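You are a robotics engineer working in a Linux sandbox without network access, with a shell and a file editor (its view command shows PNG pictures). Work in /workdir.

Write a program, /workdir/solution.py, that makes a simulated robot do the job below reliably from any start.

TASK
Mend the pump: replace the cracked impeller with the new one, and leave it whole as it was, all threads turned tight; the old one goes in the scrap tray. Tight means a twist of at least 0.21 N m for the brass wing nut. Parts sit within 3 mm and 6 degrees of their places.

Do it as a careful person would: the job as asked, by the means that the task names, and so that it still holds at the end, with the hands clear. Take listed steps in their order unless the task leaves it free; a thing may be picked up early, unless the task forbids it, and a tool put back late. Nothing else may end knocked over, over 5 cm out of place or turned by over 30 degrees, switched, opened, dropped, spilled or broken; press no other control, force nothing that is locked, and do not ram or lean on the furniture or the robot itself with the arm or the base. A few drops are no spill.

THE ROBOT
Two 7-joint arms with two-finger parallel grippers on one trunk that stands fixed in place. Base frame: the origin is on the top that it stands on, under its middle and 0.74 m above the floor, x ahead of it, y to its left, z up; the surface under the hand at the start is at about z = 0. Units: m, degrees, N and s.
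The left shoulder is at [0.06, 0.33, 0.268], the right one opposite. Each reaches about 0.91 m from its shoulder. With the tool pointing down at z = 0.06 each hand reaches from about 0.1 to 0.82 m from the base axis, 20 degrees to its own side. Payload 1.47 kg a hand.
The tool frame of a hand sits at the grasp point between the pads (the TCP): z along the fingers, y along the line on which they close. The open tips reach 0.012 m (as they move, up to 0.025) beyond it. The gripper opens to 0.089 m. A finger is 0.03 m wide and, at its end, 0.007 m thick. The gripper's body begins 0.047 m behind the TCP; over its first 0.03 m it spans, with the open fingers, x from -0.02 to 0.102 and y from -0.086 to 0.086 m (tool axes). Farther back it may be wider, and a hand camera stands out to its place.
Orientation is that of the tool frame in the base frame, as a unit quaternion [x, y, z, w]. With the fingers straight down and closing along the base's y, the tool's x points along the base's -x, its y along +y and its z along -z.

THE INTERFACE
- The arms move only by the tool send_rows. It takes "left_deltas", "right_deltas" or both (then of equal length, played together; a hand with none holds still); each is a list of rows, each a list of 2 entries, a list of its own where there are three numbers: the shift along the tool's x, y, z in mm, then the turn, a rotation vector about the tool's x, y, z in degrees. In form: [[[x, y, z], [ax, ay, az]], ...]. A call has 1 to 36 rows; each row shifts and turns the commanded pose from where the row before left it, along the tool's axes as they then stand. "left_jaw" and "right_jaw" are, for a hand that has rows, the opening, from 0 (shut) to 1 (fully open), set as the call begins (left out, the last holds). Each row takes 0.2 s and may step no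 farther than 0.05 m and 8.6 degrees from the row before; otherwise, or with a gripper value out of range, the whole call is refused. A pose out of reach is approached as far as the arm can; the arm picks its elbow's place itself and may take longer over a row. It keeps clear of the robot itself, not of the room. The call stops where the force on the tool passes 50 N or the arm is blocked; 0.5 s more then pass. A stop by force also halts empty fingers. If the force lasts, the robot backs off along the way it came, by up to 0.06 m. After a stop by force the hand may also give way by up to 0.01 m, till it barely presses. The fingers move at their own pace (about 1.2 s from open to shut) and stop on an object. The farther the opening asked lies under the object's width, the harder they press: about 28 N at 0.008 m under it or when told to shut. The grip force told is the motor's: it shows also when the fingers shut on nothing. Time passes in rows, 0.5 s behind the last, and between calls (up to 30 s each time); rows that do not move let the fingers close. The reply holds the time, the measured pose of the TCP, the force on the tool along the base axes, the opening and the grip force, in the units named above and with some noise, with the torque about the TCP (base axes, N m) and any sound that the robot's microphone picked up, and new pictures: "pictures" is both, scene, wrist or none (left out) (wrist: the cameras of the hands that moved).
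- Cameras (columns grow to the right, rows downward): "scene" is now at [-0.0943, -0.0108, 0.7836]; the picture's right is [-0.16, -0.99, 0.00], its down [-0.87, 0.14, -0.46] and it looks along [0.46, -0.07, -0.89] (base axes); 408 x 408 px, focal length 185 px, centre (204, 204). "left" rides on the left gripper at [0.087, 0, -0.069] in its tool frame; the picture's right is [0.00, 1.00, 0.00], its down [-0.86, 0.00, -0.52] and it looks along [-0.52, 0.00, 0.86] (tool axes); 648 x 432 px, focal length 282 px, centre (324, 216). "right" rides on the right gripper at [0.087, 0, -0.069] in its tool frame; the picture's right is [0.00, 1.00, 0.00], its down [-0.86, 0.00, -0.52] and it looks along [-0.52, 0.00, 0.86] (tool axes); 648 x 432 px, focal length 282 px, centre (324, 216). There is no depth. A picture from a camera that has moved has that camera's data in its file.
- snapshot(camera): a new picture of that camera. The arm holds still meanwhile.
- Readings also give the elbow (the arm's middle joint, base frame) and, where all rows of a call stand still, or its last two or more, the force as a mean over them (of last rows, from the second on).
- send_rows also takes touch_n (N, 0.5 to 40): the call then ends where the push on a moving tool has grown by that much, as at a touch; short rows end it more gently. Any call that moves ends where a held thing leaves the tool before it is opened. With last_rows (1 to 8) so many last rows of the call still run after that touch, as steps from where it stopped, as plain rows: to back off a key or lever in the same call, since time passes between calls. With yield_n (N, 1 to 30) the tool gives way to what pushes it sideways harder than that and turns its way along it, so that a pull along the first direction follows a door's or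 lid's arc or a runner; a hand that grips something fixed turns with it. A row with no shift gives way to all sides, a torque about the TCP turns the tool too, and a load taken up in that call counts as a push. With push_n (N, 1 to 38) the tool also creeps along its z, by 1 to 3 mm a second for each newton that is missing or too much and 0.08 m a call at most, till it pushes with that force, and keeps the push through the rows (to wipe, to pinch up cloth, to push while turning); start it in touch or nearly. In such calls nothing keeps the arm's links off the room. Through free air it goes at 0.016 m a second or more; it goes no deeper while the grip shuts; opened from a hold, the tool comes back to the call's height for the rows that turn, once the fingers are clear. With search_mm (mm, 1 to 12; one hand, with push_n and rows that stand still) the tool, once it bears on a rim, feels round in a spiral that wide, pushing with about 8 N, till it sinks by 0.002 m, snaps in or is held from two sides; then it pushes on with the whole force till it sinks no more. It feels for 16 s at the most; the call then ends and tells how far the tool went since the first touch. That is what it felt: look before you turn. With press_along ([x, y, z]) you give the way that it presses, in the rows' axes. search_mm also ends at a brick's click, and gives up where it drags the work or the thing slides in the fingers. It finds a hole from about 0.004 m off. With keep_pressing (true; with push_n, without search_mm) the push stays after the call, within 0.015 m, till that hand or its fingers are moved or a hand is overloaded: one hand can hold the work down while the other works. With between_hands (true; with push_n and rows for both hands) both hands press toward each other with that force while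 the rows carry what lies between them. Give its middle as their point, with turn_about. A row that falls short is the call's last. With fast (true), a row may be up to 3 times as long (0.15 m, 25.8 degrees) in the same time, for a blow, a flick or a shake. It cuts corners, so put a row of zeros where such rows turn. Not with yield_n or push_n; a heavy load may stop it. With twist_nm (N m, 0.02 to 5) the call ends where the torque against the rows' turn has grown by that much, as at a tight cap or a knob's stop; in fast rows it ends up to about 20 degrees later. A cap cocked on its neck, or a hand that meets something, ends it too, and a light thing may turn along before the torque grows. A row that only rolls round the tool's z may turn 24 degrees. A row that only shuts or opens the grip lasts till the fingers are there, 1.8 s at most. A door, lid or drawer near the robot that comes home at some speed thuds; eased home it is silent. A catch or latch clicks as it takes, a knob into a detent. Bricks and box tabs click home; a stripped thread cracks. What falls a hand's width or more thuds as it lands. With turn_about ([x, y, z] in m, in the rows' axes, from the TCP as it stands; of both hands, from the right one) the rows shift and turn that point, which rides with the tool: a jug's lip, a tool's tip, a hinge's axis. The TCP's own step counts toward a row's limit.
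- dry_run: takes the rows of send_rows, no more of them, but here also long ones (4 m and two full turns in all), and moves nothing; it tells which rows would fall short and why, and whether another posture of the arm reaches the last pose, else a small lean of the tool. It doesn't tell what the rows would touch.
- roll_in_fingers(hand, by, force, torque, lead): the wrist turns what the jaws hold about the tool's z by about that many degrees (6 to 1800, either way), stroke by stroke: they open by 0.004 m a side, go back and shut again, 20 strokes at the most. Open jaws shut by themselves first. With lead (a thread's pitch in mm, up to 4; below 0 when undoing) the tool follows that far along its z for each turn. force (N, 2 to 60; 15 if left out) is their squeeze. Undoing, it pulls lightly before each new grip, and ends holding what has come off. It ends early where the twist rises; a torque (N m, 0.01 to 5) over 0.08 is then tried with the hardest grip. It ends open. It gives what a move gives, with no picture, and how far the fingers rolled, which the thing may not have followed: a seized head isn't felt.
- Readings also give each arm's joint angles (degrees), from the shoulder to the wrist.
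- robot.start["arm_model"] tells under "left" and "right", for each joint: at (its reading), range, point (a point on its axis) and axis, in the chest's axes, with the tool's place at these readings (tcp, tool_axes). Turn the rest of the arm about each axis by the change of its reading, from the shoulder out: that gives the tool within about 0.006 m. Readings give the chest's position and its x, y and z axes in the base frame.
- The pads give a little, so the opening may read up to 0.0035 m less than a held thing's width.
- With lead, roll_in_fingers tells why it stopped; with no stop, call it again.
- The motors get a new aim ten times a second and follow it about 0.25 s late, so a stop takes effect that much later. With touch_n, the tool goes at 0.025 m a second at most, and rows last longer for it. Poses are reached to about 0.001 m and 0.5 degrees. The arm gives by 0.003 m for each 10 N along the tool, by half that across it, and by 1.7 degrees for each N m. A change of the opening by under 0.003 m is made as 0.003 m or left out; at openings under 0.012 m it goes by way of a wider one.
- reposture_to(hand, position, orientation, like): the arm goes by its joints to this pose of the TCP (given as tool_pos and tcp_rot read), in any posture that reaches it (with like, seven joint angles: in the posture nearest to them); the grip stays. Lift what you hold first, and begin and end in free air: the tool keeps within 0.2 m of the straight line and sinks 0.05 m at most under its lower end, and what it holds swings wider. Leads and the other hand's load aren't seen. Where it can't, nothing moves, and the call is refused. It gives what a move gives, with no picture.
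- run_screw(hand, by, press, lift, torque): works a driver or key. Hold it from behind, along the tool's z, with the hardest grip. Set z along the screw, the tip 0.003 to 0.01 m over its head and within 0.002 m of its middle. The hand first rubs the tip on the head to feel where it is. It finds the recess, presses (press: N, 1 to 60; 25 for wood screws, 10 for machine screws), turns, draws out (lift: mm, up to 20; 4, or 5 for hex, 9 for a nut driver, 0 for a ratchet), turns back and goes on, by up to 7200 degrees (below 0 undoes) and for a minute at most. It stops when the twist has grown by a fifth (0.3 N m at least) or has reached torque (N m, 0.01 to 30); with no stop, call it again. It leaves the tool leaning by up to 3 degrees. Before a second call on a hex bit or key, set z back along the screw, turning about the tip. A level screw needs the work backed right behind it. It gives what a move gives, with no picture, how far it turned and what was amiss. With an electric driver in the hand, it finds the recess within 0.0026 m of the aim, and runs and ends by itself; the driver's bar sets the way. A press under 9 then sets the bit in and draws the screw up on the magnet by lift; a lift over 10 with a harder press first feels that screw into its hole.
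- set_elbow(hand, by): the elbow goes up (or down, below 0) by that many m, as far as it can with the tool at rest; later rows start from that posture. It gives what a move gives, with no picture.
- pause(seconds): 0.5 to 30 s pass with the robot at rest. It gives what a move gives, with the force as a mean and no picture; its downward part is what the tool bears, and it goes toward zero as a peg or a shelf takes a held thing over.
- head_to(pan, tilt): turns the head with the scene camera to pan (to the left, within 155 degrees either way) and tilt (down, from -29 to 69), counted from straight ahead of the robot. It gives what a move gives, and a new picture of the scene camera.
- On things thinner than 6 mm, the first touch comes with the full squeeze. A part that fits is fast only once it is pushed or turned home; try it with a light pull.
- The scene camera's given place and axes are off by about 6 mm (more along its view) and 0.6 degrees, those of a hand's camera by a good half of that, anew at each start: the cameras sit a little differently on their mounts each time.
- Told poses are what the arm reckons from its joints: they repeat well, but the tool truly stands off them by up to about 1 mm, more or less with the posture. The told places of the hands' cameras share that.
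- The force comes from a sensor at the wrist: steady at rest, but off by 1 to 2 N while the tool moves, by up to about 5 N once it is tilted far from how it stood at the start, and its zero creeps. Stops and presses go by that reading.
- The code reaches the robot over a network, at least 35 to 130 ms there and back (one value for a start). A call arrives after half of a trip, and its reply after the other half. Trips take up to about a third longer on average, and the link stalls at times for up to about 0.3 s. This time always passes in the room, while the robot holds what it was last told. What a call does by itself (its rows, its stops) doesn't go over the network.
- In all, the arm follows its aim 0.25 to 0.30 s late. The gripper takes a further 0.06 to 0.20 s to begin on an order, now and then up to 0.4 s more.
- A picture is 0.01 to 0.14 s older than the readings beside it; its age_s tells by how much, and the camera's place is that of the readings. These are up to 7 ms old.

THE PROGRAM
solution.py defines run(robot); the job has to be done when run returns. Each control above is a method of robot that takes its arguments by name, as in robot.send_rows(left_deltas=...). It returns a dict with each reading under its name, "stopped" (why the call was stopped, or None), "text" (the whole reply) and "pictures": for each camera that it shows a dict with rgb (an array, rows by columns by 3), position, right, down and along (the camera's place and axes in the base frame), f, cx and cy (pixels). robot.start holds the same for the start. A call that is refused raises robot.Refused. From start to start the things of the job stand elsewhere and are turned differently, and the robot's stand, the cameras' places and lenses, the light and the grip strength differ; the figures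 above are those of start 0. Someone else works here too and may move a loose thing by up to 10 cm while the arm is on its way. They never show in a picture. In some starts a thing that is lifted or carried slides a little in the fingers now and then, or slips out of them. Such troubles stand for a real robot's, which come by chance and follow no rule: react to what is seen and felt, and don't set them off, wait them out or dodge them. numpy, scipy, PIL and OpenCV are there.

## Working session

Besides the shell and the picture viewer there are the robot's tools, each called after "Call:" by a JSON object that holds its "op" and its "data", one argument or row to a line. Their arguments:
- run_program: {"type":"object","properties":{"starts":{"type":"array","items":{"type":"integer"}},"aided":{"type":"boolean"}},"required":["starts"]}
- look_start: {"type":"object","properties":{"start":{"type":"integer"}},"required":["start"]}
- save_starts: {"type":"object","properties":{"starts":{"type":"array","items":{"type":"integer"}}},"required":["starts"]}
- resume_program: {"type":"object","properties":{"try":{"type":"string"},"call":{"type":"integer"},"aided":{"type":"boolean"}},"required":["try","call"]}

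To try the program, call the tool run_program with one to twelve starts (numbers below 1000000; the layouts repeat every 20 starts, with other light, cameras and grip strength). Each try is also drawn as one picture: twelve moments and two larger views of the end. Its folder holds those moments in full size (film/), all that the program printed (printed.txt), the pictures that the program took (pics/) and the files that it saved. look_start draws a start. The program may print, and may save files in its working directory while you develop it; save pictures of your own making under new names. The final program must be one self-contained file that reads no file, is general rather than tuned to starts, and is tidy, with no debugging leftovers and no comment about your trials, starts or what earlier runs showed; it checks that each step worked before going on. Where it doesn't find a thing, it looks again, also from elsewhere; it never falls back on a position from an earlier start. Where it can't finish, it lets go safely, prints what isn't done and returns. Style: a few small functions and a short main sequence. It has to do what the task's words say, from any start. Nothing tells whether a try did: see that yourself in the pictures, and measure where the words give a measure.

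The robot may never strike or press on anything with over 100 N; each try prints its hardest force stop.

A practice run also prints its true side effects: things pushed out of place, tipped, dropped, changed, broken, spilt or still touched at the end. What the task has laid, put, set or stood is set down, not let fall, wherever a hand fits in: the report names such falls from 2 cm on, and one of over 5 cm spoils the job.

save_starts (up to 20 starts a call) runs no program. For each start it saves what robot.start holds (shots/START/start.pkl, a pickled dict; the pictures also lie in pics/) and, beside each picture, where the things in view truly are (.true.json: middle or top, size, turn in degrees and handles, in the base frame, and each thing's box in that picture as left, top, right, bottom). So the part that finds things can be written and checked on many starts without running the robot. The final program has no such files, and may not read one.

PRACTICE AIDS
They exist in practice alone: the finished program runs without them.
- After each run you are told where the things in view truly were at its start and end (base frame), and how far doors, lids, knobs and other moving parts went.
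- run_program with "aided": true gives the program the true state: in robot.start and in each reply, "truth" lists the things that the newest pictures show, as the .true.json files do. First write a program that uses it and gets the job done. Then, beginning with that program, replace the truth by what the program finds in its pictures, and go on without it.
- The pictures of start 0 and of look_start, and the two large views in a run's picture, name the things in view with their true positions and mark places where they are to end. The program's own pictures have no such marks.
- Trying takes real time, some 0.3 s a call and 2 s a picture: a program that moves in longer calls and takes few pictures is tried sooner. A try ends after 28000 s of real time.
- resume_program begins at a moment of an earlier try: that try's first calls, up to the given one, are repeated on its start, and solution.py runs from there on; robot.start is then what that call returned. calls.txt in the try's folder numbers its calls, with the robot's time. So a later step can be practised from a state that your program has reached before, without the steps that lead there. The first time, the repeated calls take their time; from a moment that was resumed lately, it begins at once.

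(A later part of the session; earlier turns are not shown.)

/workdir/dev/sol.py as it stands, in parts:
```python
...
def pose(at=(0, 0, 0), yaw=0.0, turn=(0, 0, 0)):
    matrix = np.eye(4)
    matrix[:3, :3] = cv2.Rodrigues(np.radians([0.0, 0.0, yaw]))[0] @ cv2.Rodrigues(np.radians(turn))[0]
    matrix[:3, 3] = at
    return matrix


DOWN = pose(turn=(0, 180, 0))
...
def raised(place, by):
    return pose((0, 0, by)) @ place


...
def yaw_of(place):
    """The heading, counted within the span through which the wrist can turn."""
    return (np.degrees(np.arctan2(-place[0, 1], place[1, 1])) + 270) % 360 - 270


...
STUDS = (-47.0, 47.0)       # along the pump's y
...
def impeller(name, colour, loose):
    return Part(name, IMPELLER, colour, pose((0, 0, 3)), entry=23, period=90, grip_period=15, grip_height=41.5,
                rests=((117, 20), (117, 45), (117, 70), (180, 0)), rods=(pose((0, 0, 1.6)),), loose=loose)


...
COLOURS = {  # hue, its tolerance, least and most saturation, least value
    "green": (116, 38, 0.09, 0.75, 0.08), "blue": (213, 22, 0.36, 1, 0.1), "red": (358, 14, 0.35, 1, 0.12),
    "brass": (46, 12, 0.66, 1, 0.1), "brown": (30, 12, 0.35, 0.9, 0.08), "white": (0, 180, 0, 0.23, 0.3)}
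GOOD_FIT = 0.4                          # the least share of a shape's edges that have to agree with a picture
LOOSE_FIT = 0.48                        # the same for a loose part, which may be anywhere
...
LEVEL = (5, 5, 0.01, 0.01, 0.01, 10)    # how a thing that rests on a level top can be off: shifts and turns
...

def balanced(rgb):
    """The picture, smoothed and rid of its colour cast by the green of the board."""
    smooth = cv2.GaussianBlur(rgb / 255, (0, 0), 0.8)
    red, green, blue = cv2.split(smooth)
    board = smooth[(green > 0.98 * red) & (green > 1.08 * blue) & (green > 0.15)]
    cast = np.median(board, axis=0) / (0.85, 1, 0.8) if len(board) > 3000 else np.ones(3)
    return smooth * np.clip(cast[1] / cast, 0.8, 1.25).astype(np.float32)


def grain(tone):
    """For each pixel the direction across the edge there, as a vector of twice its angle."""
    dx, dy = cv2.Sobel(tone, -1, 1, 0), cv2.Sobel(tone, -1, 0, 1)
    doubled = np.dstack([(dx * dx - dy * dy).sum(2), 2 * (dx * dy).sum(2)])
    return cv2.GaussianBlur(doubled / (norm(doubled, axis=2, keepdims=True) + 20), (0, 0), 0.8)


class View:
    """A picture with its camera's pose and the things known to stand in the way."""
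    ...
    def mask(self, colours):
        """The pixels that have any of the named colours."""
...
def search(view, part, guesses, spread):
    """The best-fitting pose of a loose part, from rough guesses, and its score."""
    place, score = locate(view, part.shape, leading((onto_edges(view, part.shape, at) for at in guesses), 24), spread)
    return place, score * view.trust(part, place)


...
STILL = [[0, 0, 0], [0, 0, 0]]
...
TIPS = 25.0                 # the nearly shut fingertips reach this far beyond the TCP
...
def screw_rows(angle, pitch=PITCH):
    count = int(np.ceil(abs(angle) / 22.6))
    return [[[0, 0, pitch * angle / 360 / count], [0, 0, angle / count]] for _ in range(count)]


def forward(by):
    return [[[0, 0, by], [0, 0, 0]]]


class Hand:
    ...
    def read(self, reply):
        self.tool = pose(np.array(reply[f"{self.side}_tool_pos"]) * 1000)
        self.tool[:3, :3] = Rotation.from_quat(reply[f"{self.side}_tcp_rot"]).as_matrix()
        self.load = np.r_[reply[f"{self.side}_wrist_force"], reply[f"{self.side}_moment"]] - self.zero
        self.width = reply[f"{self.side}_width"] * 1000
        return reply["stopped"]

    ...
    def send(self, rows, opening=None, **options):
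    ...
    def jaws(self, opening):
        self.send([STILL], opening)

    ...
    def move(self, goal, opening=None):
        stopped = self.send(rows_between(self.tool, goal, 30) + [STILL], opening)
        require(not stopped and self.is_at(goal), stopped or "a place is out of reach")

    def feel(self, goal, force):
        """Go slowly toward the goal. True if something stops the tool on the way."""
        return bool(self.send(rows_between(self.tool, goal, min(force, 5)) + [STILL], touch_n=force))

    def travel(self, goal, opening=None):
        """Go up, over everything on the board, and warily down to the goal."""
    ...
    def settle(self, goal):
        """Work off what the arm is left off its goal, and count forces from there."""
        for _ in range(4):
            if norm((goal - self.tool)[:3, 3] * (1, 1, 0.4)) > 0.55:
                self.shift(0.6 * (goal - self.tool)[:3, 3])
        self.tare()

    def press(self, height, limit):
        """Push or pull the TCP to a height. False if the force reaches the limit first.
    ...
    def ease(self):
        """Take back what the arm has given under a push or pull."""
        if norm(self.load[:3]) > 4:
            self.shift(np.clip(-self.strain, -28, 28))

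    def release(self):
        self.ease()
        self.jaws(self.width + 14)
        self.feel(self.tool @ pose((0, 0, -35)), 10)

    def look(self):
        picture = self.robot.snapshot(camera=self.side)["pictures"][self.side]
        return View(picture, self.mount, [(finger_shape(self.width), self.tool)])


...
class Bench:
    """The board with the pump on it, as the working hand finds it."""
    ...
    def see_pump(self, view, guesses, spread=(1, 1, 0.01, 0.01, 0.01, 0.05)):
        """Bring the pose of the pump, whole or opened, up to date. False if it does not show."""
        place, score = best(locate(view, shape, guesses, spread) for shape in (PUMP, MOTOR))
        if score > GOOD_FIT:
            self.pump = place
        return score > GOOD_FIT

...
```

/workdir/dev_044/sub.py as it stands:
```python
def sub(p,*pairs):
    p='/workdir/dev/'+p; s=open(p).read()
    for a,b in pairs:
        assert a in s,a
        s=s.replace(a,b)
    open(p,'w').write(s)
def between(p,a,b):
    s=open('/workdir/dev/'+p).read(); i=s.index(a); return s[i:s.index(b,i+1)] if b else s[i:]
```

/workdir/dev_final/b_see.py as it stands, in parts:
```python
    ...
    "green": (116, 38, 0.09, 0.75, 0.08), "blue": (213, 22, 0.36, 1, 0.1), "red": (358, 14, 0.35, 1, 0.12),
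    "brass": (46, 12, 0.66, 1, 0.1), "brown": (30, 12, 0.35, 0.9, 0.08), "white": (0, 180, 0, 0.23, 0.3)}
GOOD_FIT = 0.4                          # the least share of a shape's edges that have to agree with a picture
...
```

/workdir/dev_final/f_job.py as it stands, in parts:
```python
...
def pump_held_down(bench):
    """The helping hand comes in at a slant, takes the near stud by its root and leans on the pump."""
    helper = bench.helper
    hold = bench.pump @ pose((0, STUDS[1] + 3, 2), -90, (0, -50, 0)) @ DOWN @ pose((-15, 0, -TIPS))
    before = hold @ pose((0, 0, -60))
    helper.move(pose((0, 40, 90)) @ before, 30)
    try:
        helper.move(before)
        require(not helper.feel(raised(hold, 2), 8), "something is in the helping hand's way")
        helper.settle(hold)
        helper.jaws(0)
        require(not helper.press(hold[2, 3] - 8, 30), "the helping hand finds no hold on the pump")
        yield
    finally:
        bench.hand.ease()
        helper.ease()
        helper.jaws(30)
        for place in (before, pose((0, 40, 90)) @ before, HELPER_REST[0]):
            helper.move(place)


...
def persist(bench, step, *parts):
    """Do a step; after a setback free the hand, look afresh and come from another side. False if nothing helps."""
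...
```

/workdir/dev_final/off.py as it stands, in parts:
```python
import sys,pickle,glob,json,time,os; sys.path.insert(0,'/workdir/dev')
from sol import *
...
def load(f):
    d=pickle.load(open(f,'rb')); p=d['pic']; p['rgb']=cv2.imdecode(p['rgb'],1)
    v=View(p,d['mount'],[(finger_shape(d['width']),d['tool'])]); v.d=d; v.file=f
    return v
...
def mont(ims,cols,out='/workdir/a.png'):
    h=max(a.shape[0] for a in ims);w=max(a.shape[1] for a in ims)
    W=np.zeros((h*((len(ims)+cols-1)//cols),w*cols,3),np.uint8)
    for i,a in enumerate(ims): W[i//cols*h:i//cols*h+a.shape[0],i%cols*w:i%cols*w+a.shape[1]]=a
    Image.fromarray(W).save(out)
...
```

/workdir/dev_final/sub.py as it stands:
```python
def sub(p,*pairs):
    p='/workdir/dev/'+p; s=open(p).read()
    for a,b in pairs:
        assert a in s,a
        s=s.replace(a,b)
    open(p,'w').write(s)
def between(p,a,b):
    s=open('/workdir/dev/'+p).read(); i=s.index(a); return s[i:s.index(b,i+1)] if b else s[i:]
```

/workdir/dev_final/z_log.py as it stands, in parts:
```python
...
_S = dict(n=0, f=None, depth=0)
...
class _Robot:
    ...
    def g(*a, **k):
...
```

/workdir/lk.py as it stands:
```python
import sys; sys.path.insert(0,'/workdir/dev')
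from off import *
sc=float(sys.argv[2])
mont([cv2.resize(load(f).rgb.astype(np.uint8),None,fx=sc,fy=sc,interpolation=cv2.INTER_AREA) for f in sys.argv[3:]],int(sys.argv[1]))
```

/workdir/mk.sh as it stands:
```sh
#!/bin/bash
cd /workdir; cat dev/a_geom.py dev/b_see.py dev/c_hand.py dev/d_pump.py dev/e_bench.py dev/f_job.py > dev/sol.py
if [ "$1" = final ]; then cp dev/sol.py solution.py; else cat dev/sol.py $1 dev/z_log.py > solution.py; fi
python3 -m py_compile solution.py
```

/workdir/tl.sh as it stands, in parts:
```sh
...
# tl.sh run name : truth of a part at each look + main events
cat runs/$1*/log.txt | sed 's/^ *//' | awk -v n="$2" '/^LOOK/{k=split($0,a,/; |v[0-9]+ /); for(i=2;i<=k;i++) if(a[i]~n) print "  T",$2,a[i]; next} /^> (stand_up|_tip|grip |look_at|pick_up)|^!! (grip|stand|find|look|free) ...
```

```bash
cd /workdir && cat > t46.py <<'EOF'
import sys; sys.path.insert(0,'/workdir/dev')
from off import *
import sol, multiprocessing as mp
R=pickle.load(open('r44.pk','rb'))
C={'board':'green','table':'green','new':'white','housing':'white blue','cracked':'brown','wing':'brass'}
amp=float(sys.argv[1])
def work(s):
    o=[]; rng=np.random.default_rng(int(s))
    for f,by,px in R[s][::int(sys.argv[2])]:
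        a=cv2.imdecode(pickle.load(open(f,'rb'))['pic']['rgb'],1).astype(np.float32)
        a=np.clip(a*(1+amp*rng.uniform(-1,1,3)*(1,0,1)),0,255).astype(np.float32)
        v=View.__new__(View); v.colours=sol.balanced(a)
        for k,p in px.items(): o.append((k,v.mask(C[k])[p[:,1],p[:,0]].mean(),f[5:-4]))
    return o
with mp.Pool(2) as p: O=sum(p.map(work,R),[])
for k in C:
    x=sorted([o[1:] for o in O if o[0]==k],reverse=k=='table'); v=np.array([a for a,_ in x])
    print(k,len(v),'pct',np.array([v[int(len(v)*q)] for q in (0.003,0.01,0.03,0.1,0.5)]),['%.2f %s'%a for a in x[:3]])
EOF
echo OLD; python3 t46.py 0 1; python3 t46.py 0.08 2
cat > e5.py <<'EOF'
import sys; sys.path.insert(0,'/workdir/dev')
from sub import *
sub('b_see.py',(between('b_see.py','def balanced','def grain'),
'''def balanced(rgb):
    """The picture, smoothed and rid of its colour cast by the board, which is the greenest thing in it."""
    smooth = cv2.GaussianBlur(rgb / 255, (0, 0), 0.8)
    lit = smooth[smooth[..., 1] > np.maximum(smooth[..., 2], 0.15)][::4]
    tints = np.vstack([lit / lit[:, 1:2], BOARD_TINT])
    cast = np.median(tints[tints[:, 0] <= 1.18 * np.percentile(tints[:, 0], 5)], axis=0) / BOARD_TINT
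    return smooth / np.clip(cast, 0.75, 1.3).astype(np.float32)


'''),
('''GOOD_FIT = 0.4 ''','''BOARD_TINT = (0.85, 1, 0.8)             # its red, green and blue in a balanced picture
GOOD_FIT = 0.4 '''))
EOF
python3 e5.py && ./mk.sh && echo NEW && python3 t46.py 0 1; python3 t46.py 0.08 2
```

```text
OLD
board 2835 pct [0.46 0.5  0.58 0.68 0.84] ['0.07 027_start86/v0303', '0.35 049_start104/v0409', '0.40 049_start104/v0439']
table 2546 pct [0.98 0.46 0.   0.   0.  ] ['1.00 049_start104/v0344', '1.00 049_start104/v0340', '1.00 049_start104/v0332']
new 140 pct [0.  0.  0.  0.  0.9] ['0.00 049_start104/v0310', '0.00 049_start104/v0320', '0.00 049_start104/v0332']
housing 251 pct [0.41 0.45 0.47 0.5  0.67] ['0.41 039_start17/v0468', '0.45 023_start60/v0240', '0.45 039_start5/v0273']
cracked 131 pct [0.77 0.8  0.83 0.88 0.97] ['0.77 024_start69/v0289', '0.80 018_start35/v0274', '0.83 018_start59/v0292']
wing 595 pct [0.08 0.11 0.15 0.21 0.5 ] ['0.08 018_start40/v0021', '0.08 024_start75/v0022', '0.09 024_start68/v0134']
board 1449 pct [0.07 0.5  0.57 0.67 0.84] ['0.02 027_start86/v0303', '0.03 049_start104/v0344', '0.04 024_start68/v0305']
table 1236 pct [0.81 0.51 0.   0.   0.  ] ['0.93 024_start68/v0305', '0.85 024_start72/v0299', '0.82 018_start37/v0286']
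new 113 pct [0.   0.   0.   0.69 0.92] ['0.00 018_start37/v0286', '0.00 024_start68/v0305', '0.00 049_start104/v0328']
housing 46 pct [0.45 0.45 0.46 0.49 0.7 ] ['0.45 039_start5/v0273', '0.46 045_start9/v0476', '0.47 045_start9/v0271']
cracked 72 pct [0.86 0.86 0.87 0.95 0.98] ['0.86 039_start5/v0325', '0.86 045_start7/v0339', '0.87 045_start7/v0347']
wing 267 pct [0.11 0.15 0.2  0.23 0.52] ['0.11 044_start94/v0020', '0.14 045_start4/v0020', '0.15 044_start90/v0020']
NEW
board 2835 pct [0.48 0.51 0.59 0.68 0.84] ['0.42 024_start73/v0469', '0.45 017_start28/v0299', '0.46 018_start35/v0274']
table 2546 pct [0. 0. 0. 0. 0.] ['0.00 049_start104/v0495', '0.00 049_start104/v0478', '0.00 049_start104/v0474']
new 140 pct [0.55 0.57 0.66 0.72 0.93] ['0.55 024_start68/v0305', '0.57 027_start80/v0337', '0.62 024_start70/v0308']
housing 251 pct [0.41 0.45 0.47 0.51 0.66] ['0.41 039_start17/v0468', '0.45 023_start60/v0240', '0.45 039_start5/v0273']
cracked 131 pct [0.77 0.81 0.83 0.89 0.97] ['0.77 024_start69/v0289', '0.81 018_start35/v0274', '0.83 018_start59/v0292']
wing 595 pct [0.08 0.1  0.15 0.22 0.5 ] ['0.07 024_start75/v0022', '0.08 018_start40/v0021', '0.08 024_start68/v0606']
board 1449 pct [0.49 0.51 0.58 0.67 0.83] ['0.45 017_start28/v0299', '0.46 017_start29/v0301', '0.47 024_start63/v0302']
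table 1236 pct [0.06 0.   0.   0.   0.  ] ['0.68 023_start67/v0221', '0.47 022_start51/v0203', '0.10 023_start65/v0242']
new 113 pct [0.45 0.55 0.62 0.72 0.92] ['0.45 045_start3/v0324', '0.55 024_start68/v0305', '0.57 027_start80/v0337']
housing 46 pct [0.45 0.45 0.46 0.49 0.71] ['0.45 039_start5/v0273', '0.46 045_start9/v0476', '0.47 039_start5/v0383']
cracked 72 pct [0.86 0.86 0.87 0.95 0.98] ['0.86 045_start7/v0339', '0.87 045_start7/v0347', '0.87 039_start5/v0325']
wing 267 pct [0.11 0.15 0.2  0.23 0.51] ['0.11 044_start94/v0020', '0.13 045_start4/v0020', '0.15 044_start90/v0020']
```

```bash
cd /workdir && cat > t47.py <<'EOF'
import sys; sys.path.insert(0,'/workdir/dev')
from off import *
import sol, multiprocessing as mp
R=pickle.load(open('r44.pk','rb'))
S=(0.66,0.6,0.55,0.5)
def work(s):
    o=[]
    for f,by,px in R[s]:
        a=cv2.imdecode(pickle.load(open(f,'rb'))['pic']['rgb'],1).astype(np.float32)
        v=View.__new__(View); v.colours=sol.balanced(a); M=[]
        for x in S:
            sol.COLOURS['brass']=(46,12,x,1,0.1); M.append(v.mask('brass'))
        for k,p in px.items(): o.append((k+(by if k=='wing' else ''),[m[p[:,1],p[:,0]].mean() for m in M],f,p))
    return o
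with mp.Pool(2) as p: O=sum(p.map(work,R),[])
ims=[]
for k in sorted({o[0] for o in O}):
    x=[o for o in O if o[0]==k]; v=np.array([o[1] for o in x]); w=k.startswith('wing')
    print(k,len(v),*[np.percentile(v,q if w else 100-q,axis=0) for q in (0,2,10,50)])
    if w:
        for _,m,f,p in sorted(x,key=lambda o:o[1][0])[:5]:
            c=p.mean(0).astype(int); a=load(f).rgb.astype(np.uint8)[max(c[1]-50,0):c[1]+50,c[0]-50:c[0]+50]
            a=cv2.resize(a,None,fx=2.2,fy=2.2); cv2.putText(a,'%.2f %s'%(m[0],f[14:-4]),(2,12),0,.45,(255,0,255),1); ims.append(a)
mont(ims,5)
EOF
python3 t47.py
```

```text
board 2835 [0.03 0.03 0.04 0.04] [0.02 0.02 0.02 0.02] [0.01 0.01 0.01 0.01] [0.   0.01 0.01 0.01]
cracked 131 [0.   0.01 0.02 0.1 ] [0.   0.   0.   0.05] [0. 0. 0. 0.] [0. 0. 0. 0.]
housing 251 [0. 0. 0. 0.] [0. 0. 0. 0.] [0. 0. 0. 0.] [0. 0. 0. 0.]
new 140 [0. 0. 0. 0.] [0. 0. 0. 0.] [0. 0. 0. 0.] [0. 0. 0. 0.]
table 2546 [0.   0.   0.01 0.13] [0.   0.   0.   0.03] [0. 0. 0. 0.] [0. 0. 0. 0.]
wingfind 114 [0.19 0.21 0.22 0.23] [0.2  0.22 0.23 0.25] [0.23 0.25 0.27 0.29] [0.31 0.39 0.47 0.55]
winglook_at 101 [0.16 0.21 0.24 0.31] [0.2  0.25 0.29 0.36] [0.27 0.34 0.43 0.57] [0.74 0.79 0.81 0.83]
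wingon_pump 380 [0.07 0.09 0.11 0.12] [0.12 0.14 0.18 0.21] [0.2  0.24 0.27 0.33] [0.49 0.56 0.61 0.64]
```

View /workdir/a.png

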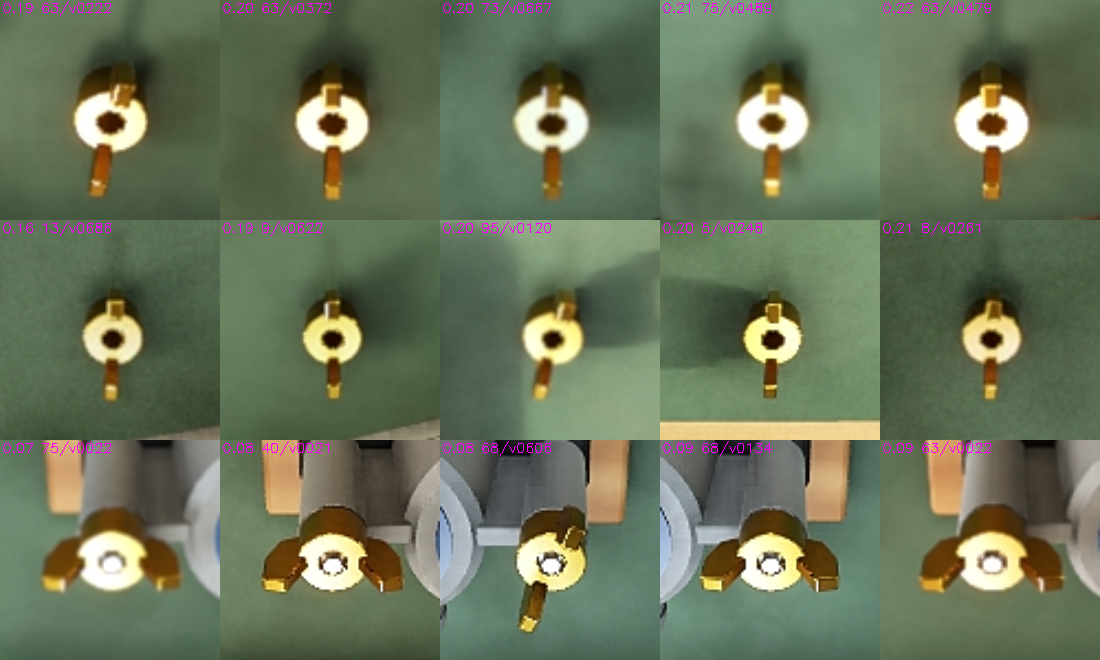

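```bash
cd /workdir && sed -i 's/"brass": (46, 12, 0.66, 1, 0.1)/"brass": (46, 12, 0.57, 1, 0.1)/' dev/b_see.py && cat > dev/x13.py <<'EOF'

def run(robot):
    bench = Bench(robot); hand = bench.hand
    r = robot.snapshot(camera='right')
    for t in sorted([t for t in r['truth'] if 'nut' in t['name']], key=lambda t: -t['centre'][1]):
        x, y, z = np.array(t['centre']) * 1000
        tool = pose((x, y, 119 + 28.5), t['yaw'] - 10) @ DOWN
        hand.travel(tool, 42); hand.settle(tool); hand.jaws(0); hand.send(forward(1) + [STILL] * 2)
        out = []
        for i in range(22):
            hand.send(screw_rows(2) + [STILL] * 2, pictures='wrist')
            n = [u['yaw'] for u in _S['last']['truth'] if 'nut' in u['name'] and abs(u['centre'][1] * 1000 - y) < 20]
            m = [u['yaw'] for u in _S['last']['truth'] if 'motor' in u['name']]
            out.append('%.0f/%.2f/%s' % (yaw_of(hand.tool), hand.load[5], n and n[0]))
            if i > 3 and min(float(o.split('/')[1]) for o in out[-3:]) > 0.48: break
        print(t['yaw'], *out, m); hand.release()
EOF
./mk.sh dev/x13.py; tail -42 runs/048_start103/calls.txt | tr '\n' ';'
```

```text
590 962.5 s send_rows;591 963.7 s send_rows;592 965.2 s send_rows;593 967.8 s send_rows;594 969.7 s send_rows;595 972.4 s send_rows;596 973.6 s send_rows;597 975.1 s send_rows;598 977.8 s send_rows;599 979.0 s send_rows;600 981.7 s send_rows;601 983.1 s send_rows;602 985.8 s send_rows;603 987.6 s send_rows;604 990.3 s send_rows;605 991.6 s send_rows;606 992.9 s send_rows;607 994.1 s send_rows;608 995.4 s send_rows;609 996.8 s send_rows;610 999.9 s send_rows;611 1001.3 s send_rows;612 1004.0 s send_rows;613 1005.3 s send_rows;614 1006.7 s send_rows;615 1008.0 s send_rows;616 1009.2 s send_rows;617 1010.5 s send_rows;618 1011.8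 s send_rows;619 1013.0 s send_rows;620 1014.3 s send_rows;621 1015.5 s send_rows;622 1016.8 s send_rows;623 1018.1 s send_rows;624 1019.3 s send_rows;625 1020.6 s send_rows;626 1021.8 s send_rows;627 1024.3 s send_rows;628 1025.8 s send_rows;629 1025.9 s snapshot;630 1028.3 s send_rows;631 1028.6 s snapshot;
```

Call:
{"op": "resume_program", "data": {
  "try": "048_start103",
  "call": 631,
  "aided": true
}}

```text
start 103: the program ran to its end; ended at 1083 s after 39 calls; force stops 0; side effects: none; picture: runs/051_start103/film.png
truly, at the start (base frame, m): new impeller middle [0.224, -0.148, 0.023], turned -56.0 degrees; pump housing middle [0.295, 0.08, 0.106], turned -90.0 degrees; brass wing nut middle [0.295, 0.127, 0.129], turned -90.0 degrees; brass wing nut middle [0.295, 0.033, 0.129], turned -90.0 degrees; scrap tray top [0.344, -0.117, 0.013], turned 112.0 degrees; drain pump leaflet middle [0.574, 0.088, 0.133], turned -90.0 degrees; pump motor middle [0.295, 0.08, 0.071], turned -90.0 degrees; green work board middle [0.315, 0.08, 0.005], turned -90.0 degrees; scrap tray middle [0.344, -0.117, 0.02], turned 112.0 degrees
truly, at the end (base frame, m): pump housing middle [0.297, 0.081, 0.106], turned -91.0 degrees; brass wing nut middle [0.298, 0.127, 0.129], turned -20.0 degrees; brass wing nut middle [0.297, 0.033, 0.129], turned -39.0 degrees; cracked impeller middle [0.344, -0.116, 0.027], turned -89.0 degrees; scrap tray top [0.345, -0.117, 0.013], turned 112.0 degrees; pump motor middle [0.297, 0.08, 0.071], turned -91.0 degrees; green work board middle [0.316, 0.08, 0.005], turned -90.0 degrees; scrap tray middle [0.345, -0.117, 0.02], turned 112.0 degrees; drain pump leaflet middle [0.574, 0.088, 0.133], turned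 -90.0 degrees; yellow t-shirt middle [0.274, 0.614, 0.032], its own corners (two of the hem, then the upper outer ends) [[0.185, 0.606, 0.002], [0.259, 0.619, 0.001], [0.318, 0.516, 0.001], [0.215, 0.69, 0.001]], the middle of its top edge [0.361, 0.591, 0.002], 22% lying open
-15.0 -27/0.08/-15.0 -29/0.08/-15.0 -31/0.15/-15.0 -33/0.14/-15.0 -35/0.19/-15.0 -36/0.17/-15.0 -39/0.25/-15.0 -40/0.38/-16.0 -42/0.51/-16.0 -44/0.55/-18.0 -46/0.52/-20.0 [-90.0]
-27.0 -39/0.05/-28.0 -41/0.07/-28.0 -43/0.08/-28.0 -45/0.13/-28.0 -46/0.14/-28.0 -49/0.19/-28.0 -50/0.15/-28.0 -52/0.31/-28.0 -54/0.48/-28.0 -56/0.44/-30.0 -58/0.56/-32.0 -60/0.48/-34.0 -62/0.55/-35.0 -64/0.62/-37.0 -66/0.69/-39.0 [-91.0]
```

```bash
cd /workdir && python3 - <<'EOF'
import pickle
d=pickle.load(open('runs/049_start103/v0292.pkl','rb'))
open('dev/x14.py','w').write('''
def run(robot):
    bench = Bench(robot); bench.pump, bench.hand.mount = np.array(%r), np.array(%r); helper = bench.helper
    res = {}
    for n in range(36):
        dy = (3, 0, 6)[n %% 3]
        bench.see_pump(bench.hand.look(), [bench.pump], LEVEL)
        hold = bench.pump @ pose((0, STUDS[1] + dy, 2), -90, (0, -50, 0)) @ DOWN @ pose((-15, 0, -TIPS))
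        before = hold @ pose((0, 0, -60))
        helper.move(pose((0, 40, 90)) @ before, 30); helper.move(before)
        helper.feel(raised(hold, 2), 8); helper.settle(hold); helper.jaws(0)
        helper.press(hold[2, 3] - 8, 30); F = [helper.load[2]]
        for k in range(8):
            if F[-1] < 10: break
            bench.hand.send([STILL] * 4); helper.read(_S['last']); F.append(helper.load[2])
        res.setdefault(dy, []).append('%%.0f..%%.0f(%%d,x%%.0f)' %% (F[0], F[-1], len(F), helper.load[0]))
        helper.ease(); helper.jaws(30); helper.move(before); helper.move(pose((0, 40, 90)) @ before)
    for k, v in res.items(): print(k, *v)
'''%(d['pump'].tolist(),d['mount'].tolist()))
EOF
./mk.sh dev/x14.py; grep -h 'passed its limit' runs/*/log.txt | sed 's/.*stopped in row/row/' | cut -c1-90
```

```text
row 4 (left hand): the force on the tool passed its limit at 50 N (the readings are from a
row 1 (right hand): the force on the tool passed its limit at 50 N (the readings are from 
row 11 (right hand): the force on the tool passed its limit at 58 N (the readings are from
row 11 (right hand): the force on the tool passed its limit at 58 N (the readings are from
row 11 (right hand): the force on the tool passed its limit at 58 N (the readings are from
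row 11 (right hand): the force on the tool passed its limit at 58 N (the readings are from
row 11 (right hand): the force on the tool passed its limit at 58 N (the readings are from
row 3 (left hand): the force on the tool passed its limit at 50 N (the readings are from a
row 3 (left hand): the force on the tool passed its limit at 50 N (the readings are from a
```

Call:
{"op": "resume_program", "data": {
  "try": "049_start103",
  "call": 292,
  "aided": true
}}

```text
start 103: the program ran to its end; ended at 1689 s after 838 calls; force stops 11, the hardest at 68 N; side effects: none; picture: runs/052_start103/film.png
truly, at the start (base frame, m): new impeller middle [0.224, -0.148, 0.023], turned -56.0 degrees; pump housing middle [0.295, 0.08, 0.106], turned -90.0 degrees; brass wing nut middle [0.295, 0.127, 0.129], turned -90.0 degrees; brass wing nut middle [0.295, 0.033, 0.129], turned -90.0 degrees; scrap tray top [0.344, -0.117, 0.013], turned 112.0 degrees; drain pump leaflet middle [0.574, 0.088, 0.133], turned -90.0 degrees; pump motor middle [0.295, 0.08, 0.071], turned -90.0 degrees; green work board middle [0.315, 0.08, 0.005], turned -90.0 degrees; scrap tray middle [0.344, -0.117, 0.02], turned 112.0 degrees
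truly, at the end (base frame, m): new impeller middle [0.233, -0.149, 0.023], turned -56.0 degrees; pump housing middle [0.238, -0.038, 0.04], turned -90.0 degrees; brass wing nut middle [0.43, 0.007, 0.02], turned -14.0 degrees; brass wing nut middle [0.334, 0.219, 0.02], turned -15.0 degrees; cracked impeller middle [0.309, 0.082, 0.092], turned -90.0 degrees; scrap tray top [0.354, -0.119, 0.013], turned 112.0 degrees; pump motor middle [0.309, 0.083, 0.071], turned -91.0 degrees; green work board middle [0.325, 0.079, 0.005], turned -90.0 degrees; scrap tray middle [0.354, -0.119, 0.02], turned 112.0 degrees; drain pump leaflet middle [0.574, 0.088, 0.133], turned -90.0 degrees; yellow t-shirt middle [0.274, 0.614, 0.032], its own corners (two of the hem, then the upper outer ends) [[0.185, 0.606, 0.002], [0.259, 0.619, 0.001], [0.318, 0.516, 0.001], [0.215, 0.69, 0.001]], the middle of its top edge [0.361, 0.591, 0.002], 22% lying open
3 0..0(1,x-0) 31..31(9,x-4) 1..1(1,x0) 30..29(9,x-4) 32..31(9,x-6) 0..0(1,x-1) 0..0(1,x-1) 30..29(9,x-5) 0..0(1,x-1) 31..31(9,x-6) 30..31(9,x-8) 30..29(9,x-6)
0 31..31(9,x-8) 31..30(9,x-7) 32..31(9,x-4) 31..30(9,x-8) 31..32(9,x-5) 31..31(9,x-7) -0..-0(1,x-0) 32..31(9,x-4) 31..29(9,x-6) 32..32(9,x-7) 31..31(9,x-6) 30..30(9,x-4)
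6 17..1(2,x-1) 31..30(9,x-7) 0..0(1,x-1) 32..32(9,x-5) 31..30(9,x-6) 31..30(9,x-6) 30..30(9,x-4) 3..3(1,x-0) 30..27(9,x-6) 30..30(9,x-4) 30..30(9,x-6) 1..1(1,x-3)
```

```bash
cd /workdir && grep -B2 'passed its limit' runs/052_start103/log.txt | sed 's/^ *//; s/ t[0-9]* / /; s/ e[0-9]* q-*[0-9]*//; s/stops so far[^N]*N//; s/stopped in row \([0-9]*\).*limit at \([0-9]*\).*/STOP r\1 \2/' | cut -c1-120; python3 lk.py 1 1.5 $(ls runs/052_start103/v*.pkl | head -1)
```

```text
#11 Lshift <298.3 137.2 104.0 y-92.0 t50.2> F -5.5 0.3 14.3 Mz -0.1 w5.6 g28 
#12 Lshift <298.4 137.4 103.3 y-92.1 t50.5> F -7.2 0.9 18.9 Mz -0.09 w5.6 g28 
#13 Lshift <298.1 137.9 102.5 y-92.0 t50.6> F -0.8 -1.1 0.3 Mz 0.01 w5.6 g28  STOP r3 50
--
#52 Lshift <299.0 140.6 104.4 y-91.6 t50.8> F -7.2 1.2 19.2 Mz -0.13 w5.6 g27 
#53 Lshift <299.0 140.7 102.9 y-91.7 t51.1> F -5.3 -1.6 19.3 Mz -0.1 w5.6 g28 
#54 Lshift <298.8 141.9 102.2 y-91.7 t51.2> F -7.1 2.8 17.5 Mz -0.07 w5.6 g28  STOP r3 50
--
#146 Lshift <299.8 138.8 103.7 y-91.5 t50.6> F -6.6 1.4 20.2 Mz -0.02 w5.6 g27 
#147 Lshift <300.0 138.9 102.4 y-91.6 t50.7> F -8.2 1.7 24.4 Mz -0.02 w5.6 g28 
#148 Lshift <300.0 138.9 102.4 y-91.5 t50.8> F -0.7 0.0 1.0 Mz 0.05 w5.6 g27  STOP r3 50
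--
#190 Lshift <300.8 142.7 103.8 y-91.5 t50.9> F -6.5 1.4 18.9 Mz -0.07 w5.6 g28 
#191 Lshift <300.8 142.6 102.5 y-91.4 t51.1> F -5.2 1.2 20.4 Mz -0.04 w5.6 g27 
#192 Lshift <300.7 142.9 102.5 y-91.5 t50.9> F -0.9 -0.4 0.6 Mz 0.08 w5.6 g27  STOP r2 50
--
#365 Lshift <304.0 139.3 102.3 y-92.1 t50.7> F -4.5 -4.5 14.2 Mz -0.08 w5.6 g28 
#366 Lshift <304.0 139.1 102.3 y-92.3 t50.7> F -9.4 -0.8 25.2 Mz -0.15 w5.6 g28 
#367 Lshift <304.0 139.3 102.2 y-92.0 t51.1> F -1.2 0.2 0.3 Mz -0.04 w5.6 g28  STOP r3 50
--
#426 Lshift <305.0 139.1 105.2 y-91.8 t50.7> F -6.8 1.6 19.0 Mz -0.1 w5.6 g28 
#427 Lshift <304.8 139.0 103.8 y-91.7 t50.8> F -5.6 0.7 19.9 Mz -0.07 w5.6 g28 
#428 Lshift <304.8 138.9 102.3 y-91.8 t51.0> F -1.1 0.0 0.4 Mz -0.04 w5.6 g27  STOP r3 50
--
#443 Lshift <305.0 136.5 102.3 y-91.6 t50.8> F -6.7 1.5 27.4 Mz -0.08 w5.6 g28 
#444 Lshift <305.0 136.4 102.4 y-91.6 t51.0> F -4.9 -1.9 25.7 Mz -0.03 w5.6 g28 
#445 Lshift <305.0 136.5 102.3 y-91.5 t51.1> F -1.1 0.0 0.4 Mz -0.06 w5.6 g27  STOP r2 50
--
#539 Lshift <306.8 141.6 104.1 y-92.1 t50.8> F -7.2 -0.2 19.2 Mz -0.1 w5.6 g27 
#540 Lshift <306.7 141.2 102.3 y-92.0 t50.8> F -5.4 1.2 19.7 Mz -0.08 w5.6 g27 
#541 Lshift <306.6 141.7 102.3 y-92.2 t51.1> F -0.9 -3.7 3.3 Mz -0.04 w5.6 g27  STOP r3 50
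--
#555 Lshift <306.6 139.4 103.9 y-92.0 t50.4> F -7.2 1.3 19.2 Mz -0.11 w5.6 g27 
#556 Lshift <306.6 139.3 102.5 y-92.0 t50.4> F -5.9 0.5 20.7 Mz -0.11 w5.6 g28 
#557 Lshift <306.5 139.6 102.4 y-91.9 t50.5> F -1.2 -0.1 0.8 Mz -0.04 w5.6 g28  STOP r2 50
--
#832 Lshift <311.7 142.5 104.3 y-92.3 t50.6> F -6.9 1.8 19.8 Mz -0.11 w5.6 g28 
#833 Lshift <312.0 142.2 103.3 y-92.3 t50.8> F -5.9 -1.0 21.5 Mz -0.07 w5.6 g28 
#834 Lshift <311.4 145.1 102.4 y-92.3 t50.7> F -3.1 5.9 2.8 Mz -0.04 w5.6 g27  STOP r2 68
```

```bash
cd /workdir && cat > t48.py <<'EOF'
import re,glob,sys
out=[]
for f in sorted(sum([glob.glob('runs/%s*/log.txt'%a) for a in sys.argv[1:]],[])):
    L=open(f).read().split('\n')
    for i,l in enumerate(L):
        if '> pump_held_down' in l:
            rows=[];lp=[]
            for m in L[i:]:
                if ' Ljaws' in m and rows: break
                r=re.search(r'#(\d+) t\d+ (\S+) <(\S+) (\S+) (\S+) .*?> F (\S+) (\S+) (\S+) .* g(\d+)',m)
                if r and r[2]=='Lshift' and int(r[9])>5 and not rows: lp.append('%.0f'%float(r[8]))
                if r and r[2]=='shift' and int(r[9])>5:
                    q=re.search(r' L (\S+) (\S+) (\S+)',m); rows.append((float(r[5]),-float(r[8]),q and float(q[3]) or 0,r[1]))
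            if rows: out.append((max(x[1] for x in rows),f[5:-8],re.search(r'#(\d+)',l)[1],' '.join(lp),'|',' '.join('%.0f:%.0f/%.0f'%(x[0]-rows[0][0],x[1],x[2]) for x in rows)))
for o in sorted(out): print(*o)
EOF
python3 t48.py 024 027 044 045 049 | cut -c1-230
```

```text
4.1 049_start103 256 9 16 19 20 24 31 | 0:4/29 0:-0/0
8.1 027_start80 240 6 15 19 21 24 31 | 0:5/30 2:8/30 5:8/30 7:8/30 10:8/31 12:8/30 15:8/30 19:4/30 22:2/30 25:0/30 27:-0/30 28:-0/29
8.1 027_start83 258 9 15 20 22 25 31 | 0:5/30 1:8/30 4:7/30 7:8/30 9:8/30 12:8/29 14:8/29 19:4/29 21:2/29 24:0/30 27:0/30
8.7 044_start93 251 5 14 19 21 21 28 30 | 0:5/30 1:9/30 5:7/30 8:8/31 10:8/31 13:8/30 15:7/30 20:0/30 21:2/30 25:-0/30 26:-0/30 27:-0/30
10.0 024_start71 257 7 16 20 22 25 30 29 32 | 0:6/32 1:10/32 4:9/32 7:9/32 9:9/32 15:8/32 21:1/32 22:4/32 26:-0/32 27:-0/32
10.1 024_start72 251 9 15 22 22 25 30 32 | 0:6/31 2:9/32 5:9/32 8:9/31 12:10/32 15:10/31 20:2/31 22:4/31 25:1/31 27:1/32
10.6 044_start89 246 6 16 20 22 24 30 | 0:4/30 0:7/30 1:11/30 6:8/30 9:9/29 11:9/29 15:9/29 20:2/29 21:3/29 25:-0/29 27:-0/29
10.7 024_start63 248 6 13 20 19 26 32 | 0:7/31 0:9/31 3:11/31 7:9/31 10:10/30 12:9/31 14:9/31 19:4/30 21:5/31 25:0/30 26:1/31 27:1/31
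10.7 027_start85 242 10 17 20 22 31 | 0:4/30 0:9/30 2:11/30 6:9/30 9:10/30 11:9/30 14:9/30 19:4/30 22:3/30 25:-0/29 27:0/30
11.8 045_start9 275 6 15 19 19 26 30 28 31 | 0:5/31 0:10/31 3:11/31 6:11/31 9:11/31 11:12/31 22:4/31 22:-3/30 22:-0/31 25:-0/30 27:-0/30
11.9 045_start3 267 5 13 18 20 25 26 28 31 | 0:7/30 0:12/31 4:11/30 7:12/31 9:12/31 11:12/30 14:12/31 21:2/29 22:4/30 25:0/29 27:0/29
11.9 045_start4 277 9 15 19 22 27 29 | 0:6/29 1:10/29 1:12/29 4:12/29 8:11/29 11:10/29 14:11/29 19:6/29 22:3/29 25:0/29 27:0/29
12.0 049_start104 250 11 19 22 26 31 33 | 0:4/32 0:8/32 0:12/32 3:12/32 5:12/32 7:12/31 12:10/32 15:12/31 21:5/31 25:0/31 26:0/31 27:0/31
12.1 044_start91 256 6 11 20 21 28 28 31 | 0:4/31 0:8/31 1:12/31 3:12/32 8:10/31 11:11/31 13:11/32 20:4/31 22:6/32 25:-0/31 27:-0/30
12.3 045_start10 415 11 17 21 22 26 33 | 0:2/32 0:7/31 1:9/31 1:12/31 3:12/31 10:11/31 12:12/31 16:9/31 24:-2/31 25:-1/31 27:-1/31
12.9 024_start76 252 5 12 17 20 23 26 30 30 31 | 0:6/31 0:10/31 1:12/30 4:13/30 8:12/32 10:13/31 13:12/30 17:9/31 22:2/30 25:-0/30 26:-0/30 27:0/31
13.2 045_start1 252 6 14 19 22 29 29 31 | 0:6/31 0:10/31 2:13/31 6:13/31 8:13/30 10:13/31 12:13/31 19:5/31 21:3/30 22:4/29 27:0/30
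14.1 044_start97 247 7 15 19 23 23 28 30 32 | 0:7/32 0:11/32 1:14/32 4:14/31 8:12/31 11:12/32 13:12/32 17:10/30 24:-0/32 25:-0/32 27:-0/32
14.2 045_start7 261 7 11 18 21 25 29 31 | 0:8/30 0:14/30 3:14/30 5:14/31 8:14/30 10:14/29 12:14/30 18:6/30 22:3/30 25:-0/30 27:-0/30
14.9 027_start82 253 5 10 17 20 23 25 29 28 31 | 0:6/30 0:11/30 1:15/30 4:15/30 8:13/30 10:13/30 13:14/30 15:14/30 22:-2/30 26:0/29 27:0/30
15.0 027_start86 247 6 15 20 22 27 30 30 32 | 0:5/31 0:11/31 0:15/31 3:15/31 7:13/31 10:14/31 13:13/31 15:14/32 21:5/31 25:0/32 27:-0/31
15.1 044_start90 258 6 12 19 22 28 30 | 0:6/29 0:12/29 1:13/29 2:15/29 7:14/29 10:14/29 12:14/29 23:-10/28 22:-0/28 25:-0/29 27:-0/29 28:-0/28
15.4 024_start78 259 7 15 20 22 26 28 27 30 31 | 0:5/31 0:9/30 0:14/31 1:15/30 3:15/31 8:13/32 11:14/30 14:15/31 21:6/30 25:0/30 27:0/30
15.7 024_start75 243 9 15 22 21 27 30 | 0:4/30 0:8/30 0:12/30 0:15/30 2:16/30 8:14/30 11:15/29 14:15/29 21:6/30 21:11/30 27:0/29
16.1 044_start98 257 6 13 17 19 23 29 27 29 30 | 0:6/31 0:13/31 1:14/31 2:16/30 5:16/30 8:15/31 11:15/30 14:15/30 21:5/30 21:9/32 28:-0/30
16.5 049_start103 292 8 16 19 20 1 | 0:5/0 0:12/0 0:14/0 0:16/0 5:16/0 14:15/0 22:7/0 27:-0/0 26:0/0 28:0/0
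16.8 044_start92 247 6 15 20 21 26 27 30 | 0:5/30 0:11/30 1:16/30 3:16/30 6:16/30 8:16/30 11:16/30 13:17/29 22:6/29 22:8/30 28:-0/29
17.0 024_start69 244 8 16 20 22 28 28 31 | 0:5/31 0:11/31 1:13/31 1:17/31 4:16/31 6:16/31 12:15/31 13:16/30 22:7/30 24:0/31 26:0/31 28:0/30
17.2 024_start73 258 8 14 19 22 32 | 0:3/31 0:7/31 0:11/31 0:14/31 1:17/31 4:16/30 6:17/32 12:16/31 17:13/31 25:-0/30 27:-0/31 28:-0/31
17.2 045_start2 247 6 12 16 22 21 25 27 29 32 | 0:7/31 0:11/31 1:14/32 2:17/32 7:15/32 9:16/31 12:15/31 15:16/32 21:6/30 26:-0/30 27:-0/30 28:-0/30
17.4 024_start70 252 6 14 19 21 27 29 31 | 0:6/31 0:12/31 0:14/31 1:17/32 3:17/30 9:15/31 10:16/32 14:16/31 22:6/30 22:11/31 28:0/31
17.4 044_start88 258 7 13 19 20 28 30 | 0:5/30 0:11/31 0:13/30 1:17/31 4:17/30 6:17/30 11:16/30 13:17/30 22:7/30 24:0/30 27:0/30
17.5 044_start94 249 8 12 18 23 25 25 28 29 29 31 | 0:6/31 0:14/31 1:17/31 3:18/31 6:18/31 14:17/31 24:0/30 26:1/30 27:1/31
18.8 027_start84 246 9 18 20 29 29 32 | 0:7/31 0:11/31 0:15/32 1:18/32 2:19/32 7:17/32 10:18/32 12:18/32 21:7/31 21:12/31 28:-0/31
19.0 045_start6 242 4 11 18 22 25 30 32 | 0:6/31 0:10/32 1:15/32 1:18/31 3:19/32 5:19/31 10:17/32 13:18/31 29:-0/31
19.1 024_start77 256 6 14 18 19 25 27 29 29 30 | 0:6/30 0:12/30 1:16/30 1:19/30 3:19/30 5:19/30 8:19/30 12:17/30 15:19/30 25:0/29 26:0/30 27:-0/30
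19.5 044_start96 245 7 12 18 21 22 26 26 26 28 31 | 0:6/31 0:14/31 0:16/31 1:20/31 3:19/30 7:17/31 17:14/31 23:1/30 25:0/29 27:1/30
19.7 024_start68 250 7 17 19 27 29 32 | 0:4/32 0:8/32 0:12/32 0:15/32 1:17/32 2:20/32 9:18/32 11:18/32 14:18/32 26:-0/31 26:-0/31 28:0/31
20.7 044_start95 253 6 15 19 20 28 26 30 | 0:7/30 0:13/30 0:17/30 0:20/30 2:21/30 4:20/30 10:18/30 13:19/30 17:15/30 26:1/29 26:1/29 26:1/29 28:1/29
21.1 027_start79 248 10 13 19 20 26 29 27 29 32 | 0:6/30 0:11/30 0:17/30 1:20/31 2:21/30 4:20/29 8:20/31 11:19/30 28:-1/30
21.5 044_start87 273 5 14 17 18 26 28 27 29 30 | 0:4/30 0:9/30 0:15/30 0:17/30 1:21/31 3:21/30 6:22/30 10:19/30 26:1/30 23:-2/29 25:0/30 26:0/29 27:-0/29
22.2 027_start81 251 6 14 18 20 26 28 30 30 32 | 0:4/32 0:9/32 0:14/32 0:17/32 1:20/32 2:22/32 5:22/33 10:20/32 13:20/31 23:-0/31 27:0/32
```

```bash
cd /workdir && sed -i 's/helper.press(hold\[2, 3\] - 8, 30)/helper.press(hold[2, 3] - 8, 12)/' dev/f_job.py dev/x14.py && sed -i 's/dy = (3, 0, 6)\[n % 3\]/dy = 3/' dev/x14.py && python3 - <<'EOF'
import sys,pickle; sys.path.insert(0,'/workdir/dev')
from sub import *
sub('f_job.py',('comes in at a slant, takes the near stud by its root and leans on the pump.','comes in at a slant, pinches the near stud just over the plate and bears down lightly.'))
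T=[]
for f in ('027_start81/v0251','044_start87/v0273','027_start79/v0248'):
    d=pickle.load(open('runs/%s.pkl'%f,'rb')); T.append((d['tool'][:3,3].tolist(),d['pump'].tolist(),d['mount'].tolist()))
open('dev/x15.py','w').write('''
_T=%r
def run(robot):
    bench = Bench(robot); _, p, m = min(_T, key=lambda t: norm(bench.hand.tool[:3, 3] - t[0]))
    bench.pump, bench.hand.mount = np.array(p), np.array(m)
    print(persist(bench, scrap_impeller, impeller("cracked impeller", "brown", False)))
'''%T)
EOF
./mk.sh dev/x14.py
```

```text
(no output)
```

Call:
{"op": "resume_program", "data": {
  "try": "049_start103",
  "call": 292,
  "aided": true
}}

```text
start 103: the program ran to its end; ended at 1629 s after 783 calls; force stops 0; side effects: none; picture: runs/053_start103/film.png
truly, at the start (base frame, m): new impeller middle [0.224, -0.148, 0.023], turned -56.0 degrees; pump housing middle [0.295, 0.08, 0.106], turned -90.0 degrees; brass wing nut middle [0.295, 0.127, 0.129], turned -90.0 degrees; brass wing nut middle [0.295, 0.033, 0.129], turned -90.0 degrees; scrap tray top [0.344, -0.117, 0.013], turned 112.0 degrees; drain pump leaflet middle [0.574, 0.088, 0.133], turned -90.0 degrees; pump motor middle [0.295, 0.08, 0.071], turned -90.0 degrees; green work board middle [0.315, 0.08, 0.005], turned -90.0 degrees; scrap tray middle [0.344, -0.117, 0.02], turned 112.0 degrees
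truly, at the end (base frame, m): new impeller middle [0.231, -0.15, 0.023], turned -56.0 degrees; pump housing middle [0.236, -0.039, 0.04], turned -90.0 degrees; brass wing nut middle [0.427, 0.006, 0.02], turned -14.0 degrees; brass wing nut middle [0.332, 0.218, 0.02], turned -15.0 degrees; cracked impeller middle [0.306, 0.076, 0.092], turned -91.0 degrees; scrap tray top [0.351, -0.12, 0.013], turned 112.0 degrees; pump motor middle [0.306, 0.076, 0.071], turned -92.0 degrees; green work board middle [0.323, 0.078, 0.005], turned -90.0 degrees; scrap tray middle [0.351, -0.12, 0.02], turned 112.0 degrees; drain pump leaflet middle [0.574, 0.088, 0.133], turned -90.0 degrees; yellow t-shirt middle [0.274, 0.614, 0.032], its own corners (two of the hem, then the upper outer ends) [[0.185, 0.606, 0.002], [0.259, 0.619, 0.001], [0.318, 0.516, 0.001], [0.215, 0.69, 0.001]], the middle of its top edge [0.361, 0.591, 0.002], 22% lying open
3 12..11(9,x-4) 15..14(9,x-4) 14..14(9,x-5) 12..12(9,x-5) 14..13(9,x-5) 14..13(9,x-4) 12..12(9,x-6) 14..14(9,x-5) 12..12(9,x-5) 13..12(9,x-6) 12..12(9,x-5) 13..12(9,x-6) 12..12(9,x-5) 14..14(9,x-4) 12..12(9,x-5) 12..12(9,x-5) 13..12(9,x-5) 12..12(9,x-5) 14..14(9,x-5) 15..14(9,x-4) 12..12(9,x-4) 13..13(9,x-6) 13..13(9,x-5) 15..15(9,x-4) 13..13(9,x-4) 13..12(9,x-6) 13..12(9,x-5) 13..12(9,x-6) 14..12(9,x-4) 12..12(9,x-5) 14..13(9,x-6) 12..12(9,x-4) 14..13(9,x-6) 13..13(9,x-2) 13..12(9,x-5) 14..14(9,x-4)
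```

```bash
cd /workdir && ./mk.sh dev/x15.py
```

```text
(no output)
```

Call:
{"op": "resume_program", "data": {
  "try": "027_start81",
  "call": 251,
  "aided": true
}}

```text
start 81: the program ran to its end; ended at 502 s after 52 calls; force stops 0; side effects: none; picture: runs/054_start81/film.png
truly, at the start (base frame, m): new impeller middle [0.27, -0.192, 0.023], turned 105.0 degrees; pump housing middle [0.345, 0.08, 0.106], turned -90.0 degrees; brass wing nut middle [0.345, 0.127, 0.129], turned -90.0 degrees; brass wing nut middle [0.345, 0.033, 0.129], turned -90.0 degrees; scrap tray top [0.393, -0.114, 0.013], turned 171.0 degrees; scrap tray middle [0.393, -0.114, 0.02], turned 171.0 degrees; pump motor middle [0.345, 0.08, 0.071], turned -90.0 degrees; drain pump leaflet middle [0.627, 0.101, 0.133], turned -90.0 degrees; green work board middle [0.365, 0.08, 0.005], turned -90.0 degrees
truly, at the end (base frame, m): new impeller middle [0.27, -0.192, 0.023], turned 105.0 degrees; pump housing middle [0.295, 0.241, 0.04], turned -90.0 degrees; brass wing nut middle [0.426, -0.028, 0.02], turned -15.0 degrees; brass wing nut middle [0.258, -0.007, 0.02], turned -15.0 degrees; cracked impeller middle [0.391, -0.114, 0.027], turned -89.0 degrees; scrap tray top [0.393, -0.114, 0.013], turned 171.0 degrees; pump motor middle [0.345, 0.079, 0.071], turned -90.0 degrees; green work board middle [0.365, 0.08, 0.005], turned -90.0 degrees; scrap tray middle [0.393, -0.114, 0.02], turned 171.0 degrees; yellow t-shirt middle [0.324, 0.614, 0.032], its own corners (two of the hem, then the upper outer ends) [[0.235, 0.606, 0.002], [0.309, 0.619, 0.001], [0.368, 0.516, 0.001], [0.265, 0.69, 0.001]], the middle of its top edge [0.411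, 0.591, 0.002], 22% lying open; drain pump leaflet middle [0.627, 0.101, 0.133], turned -90.0 degrees
True
```

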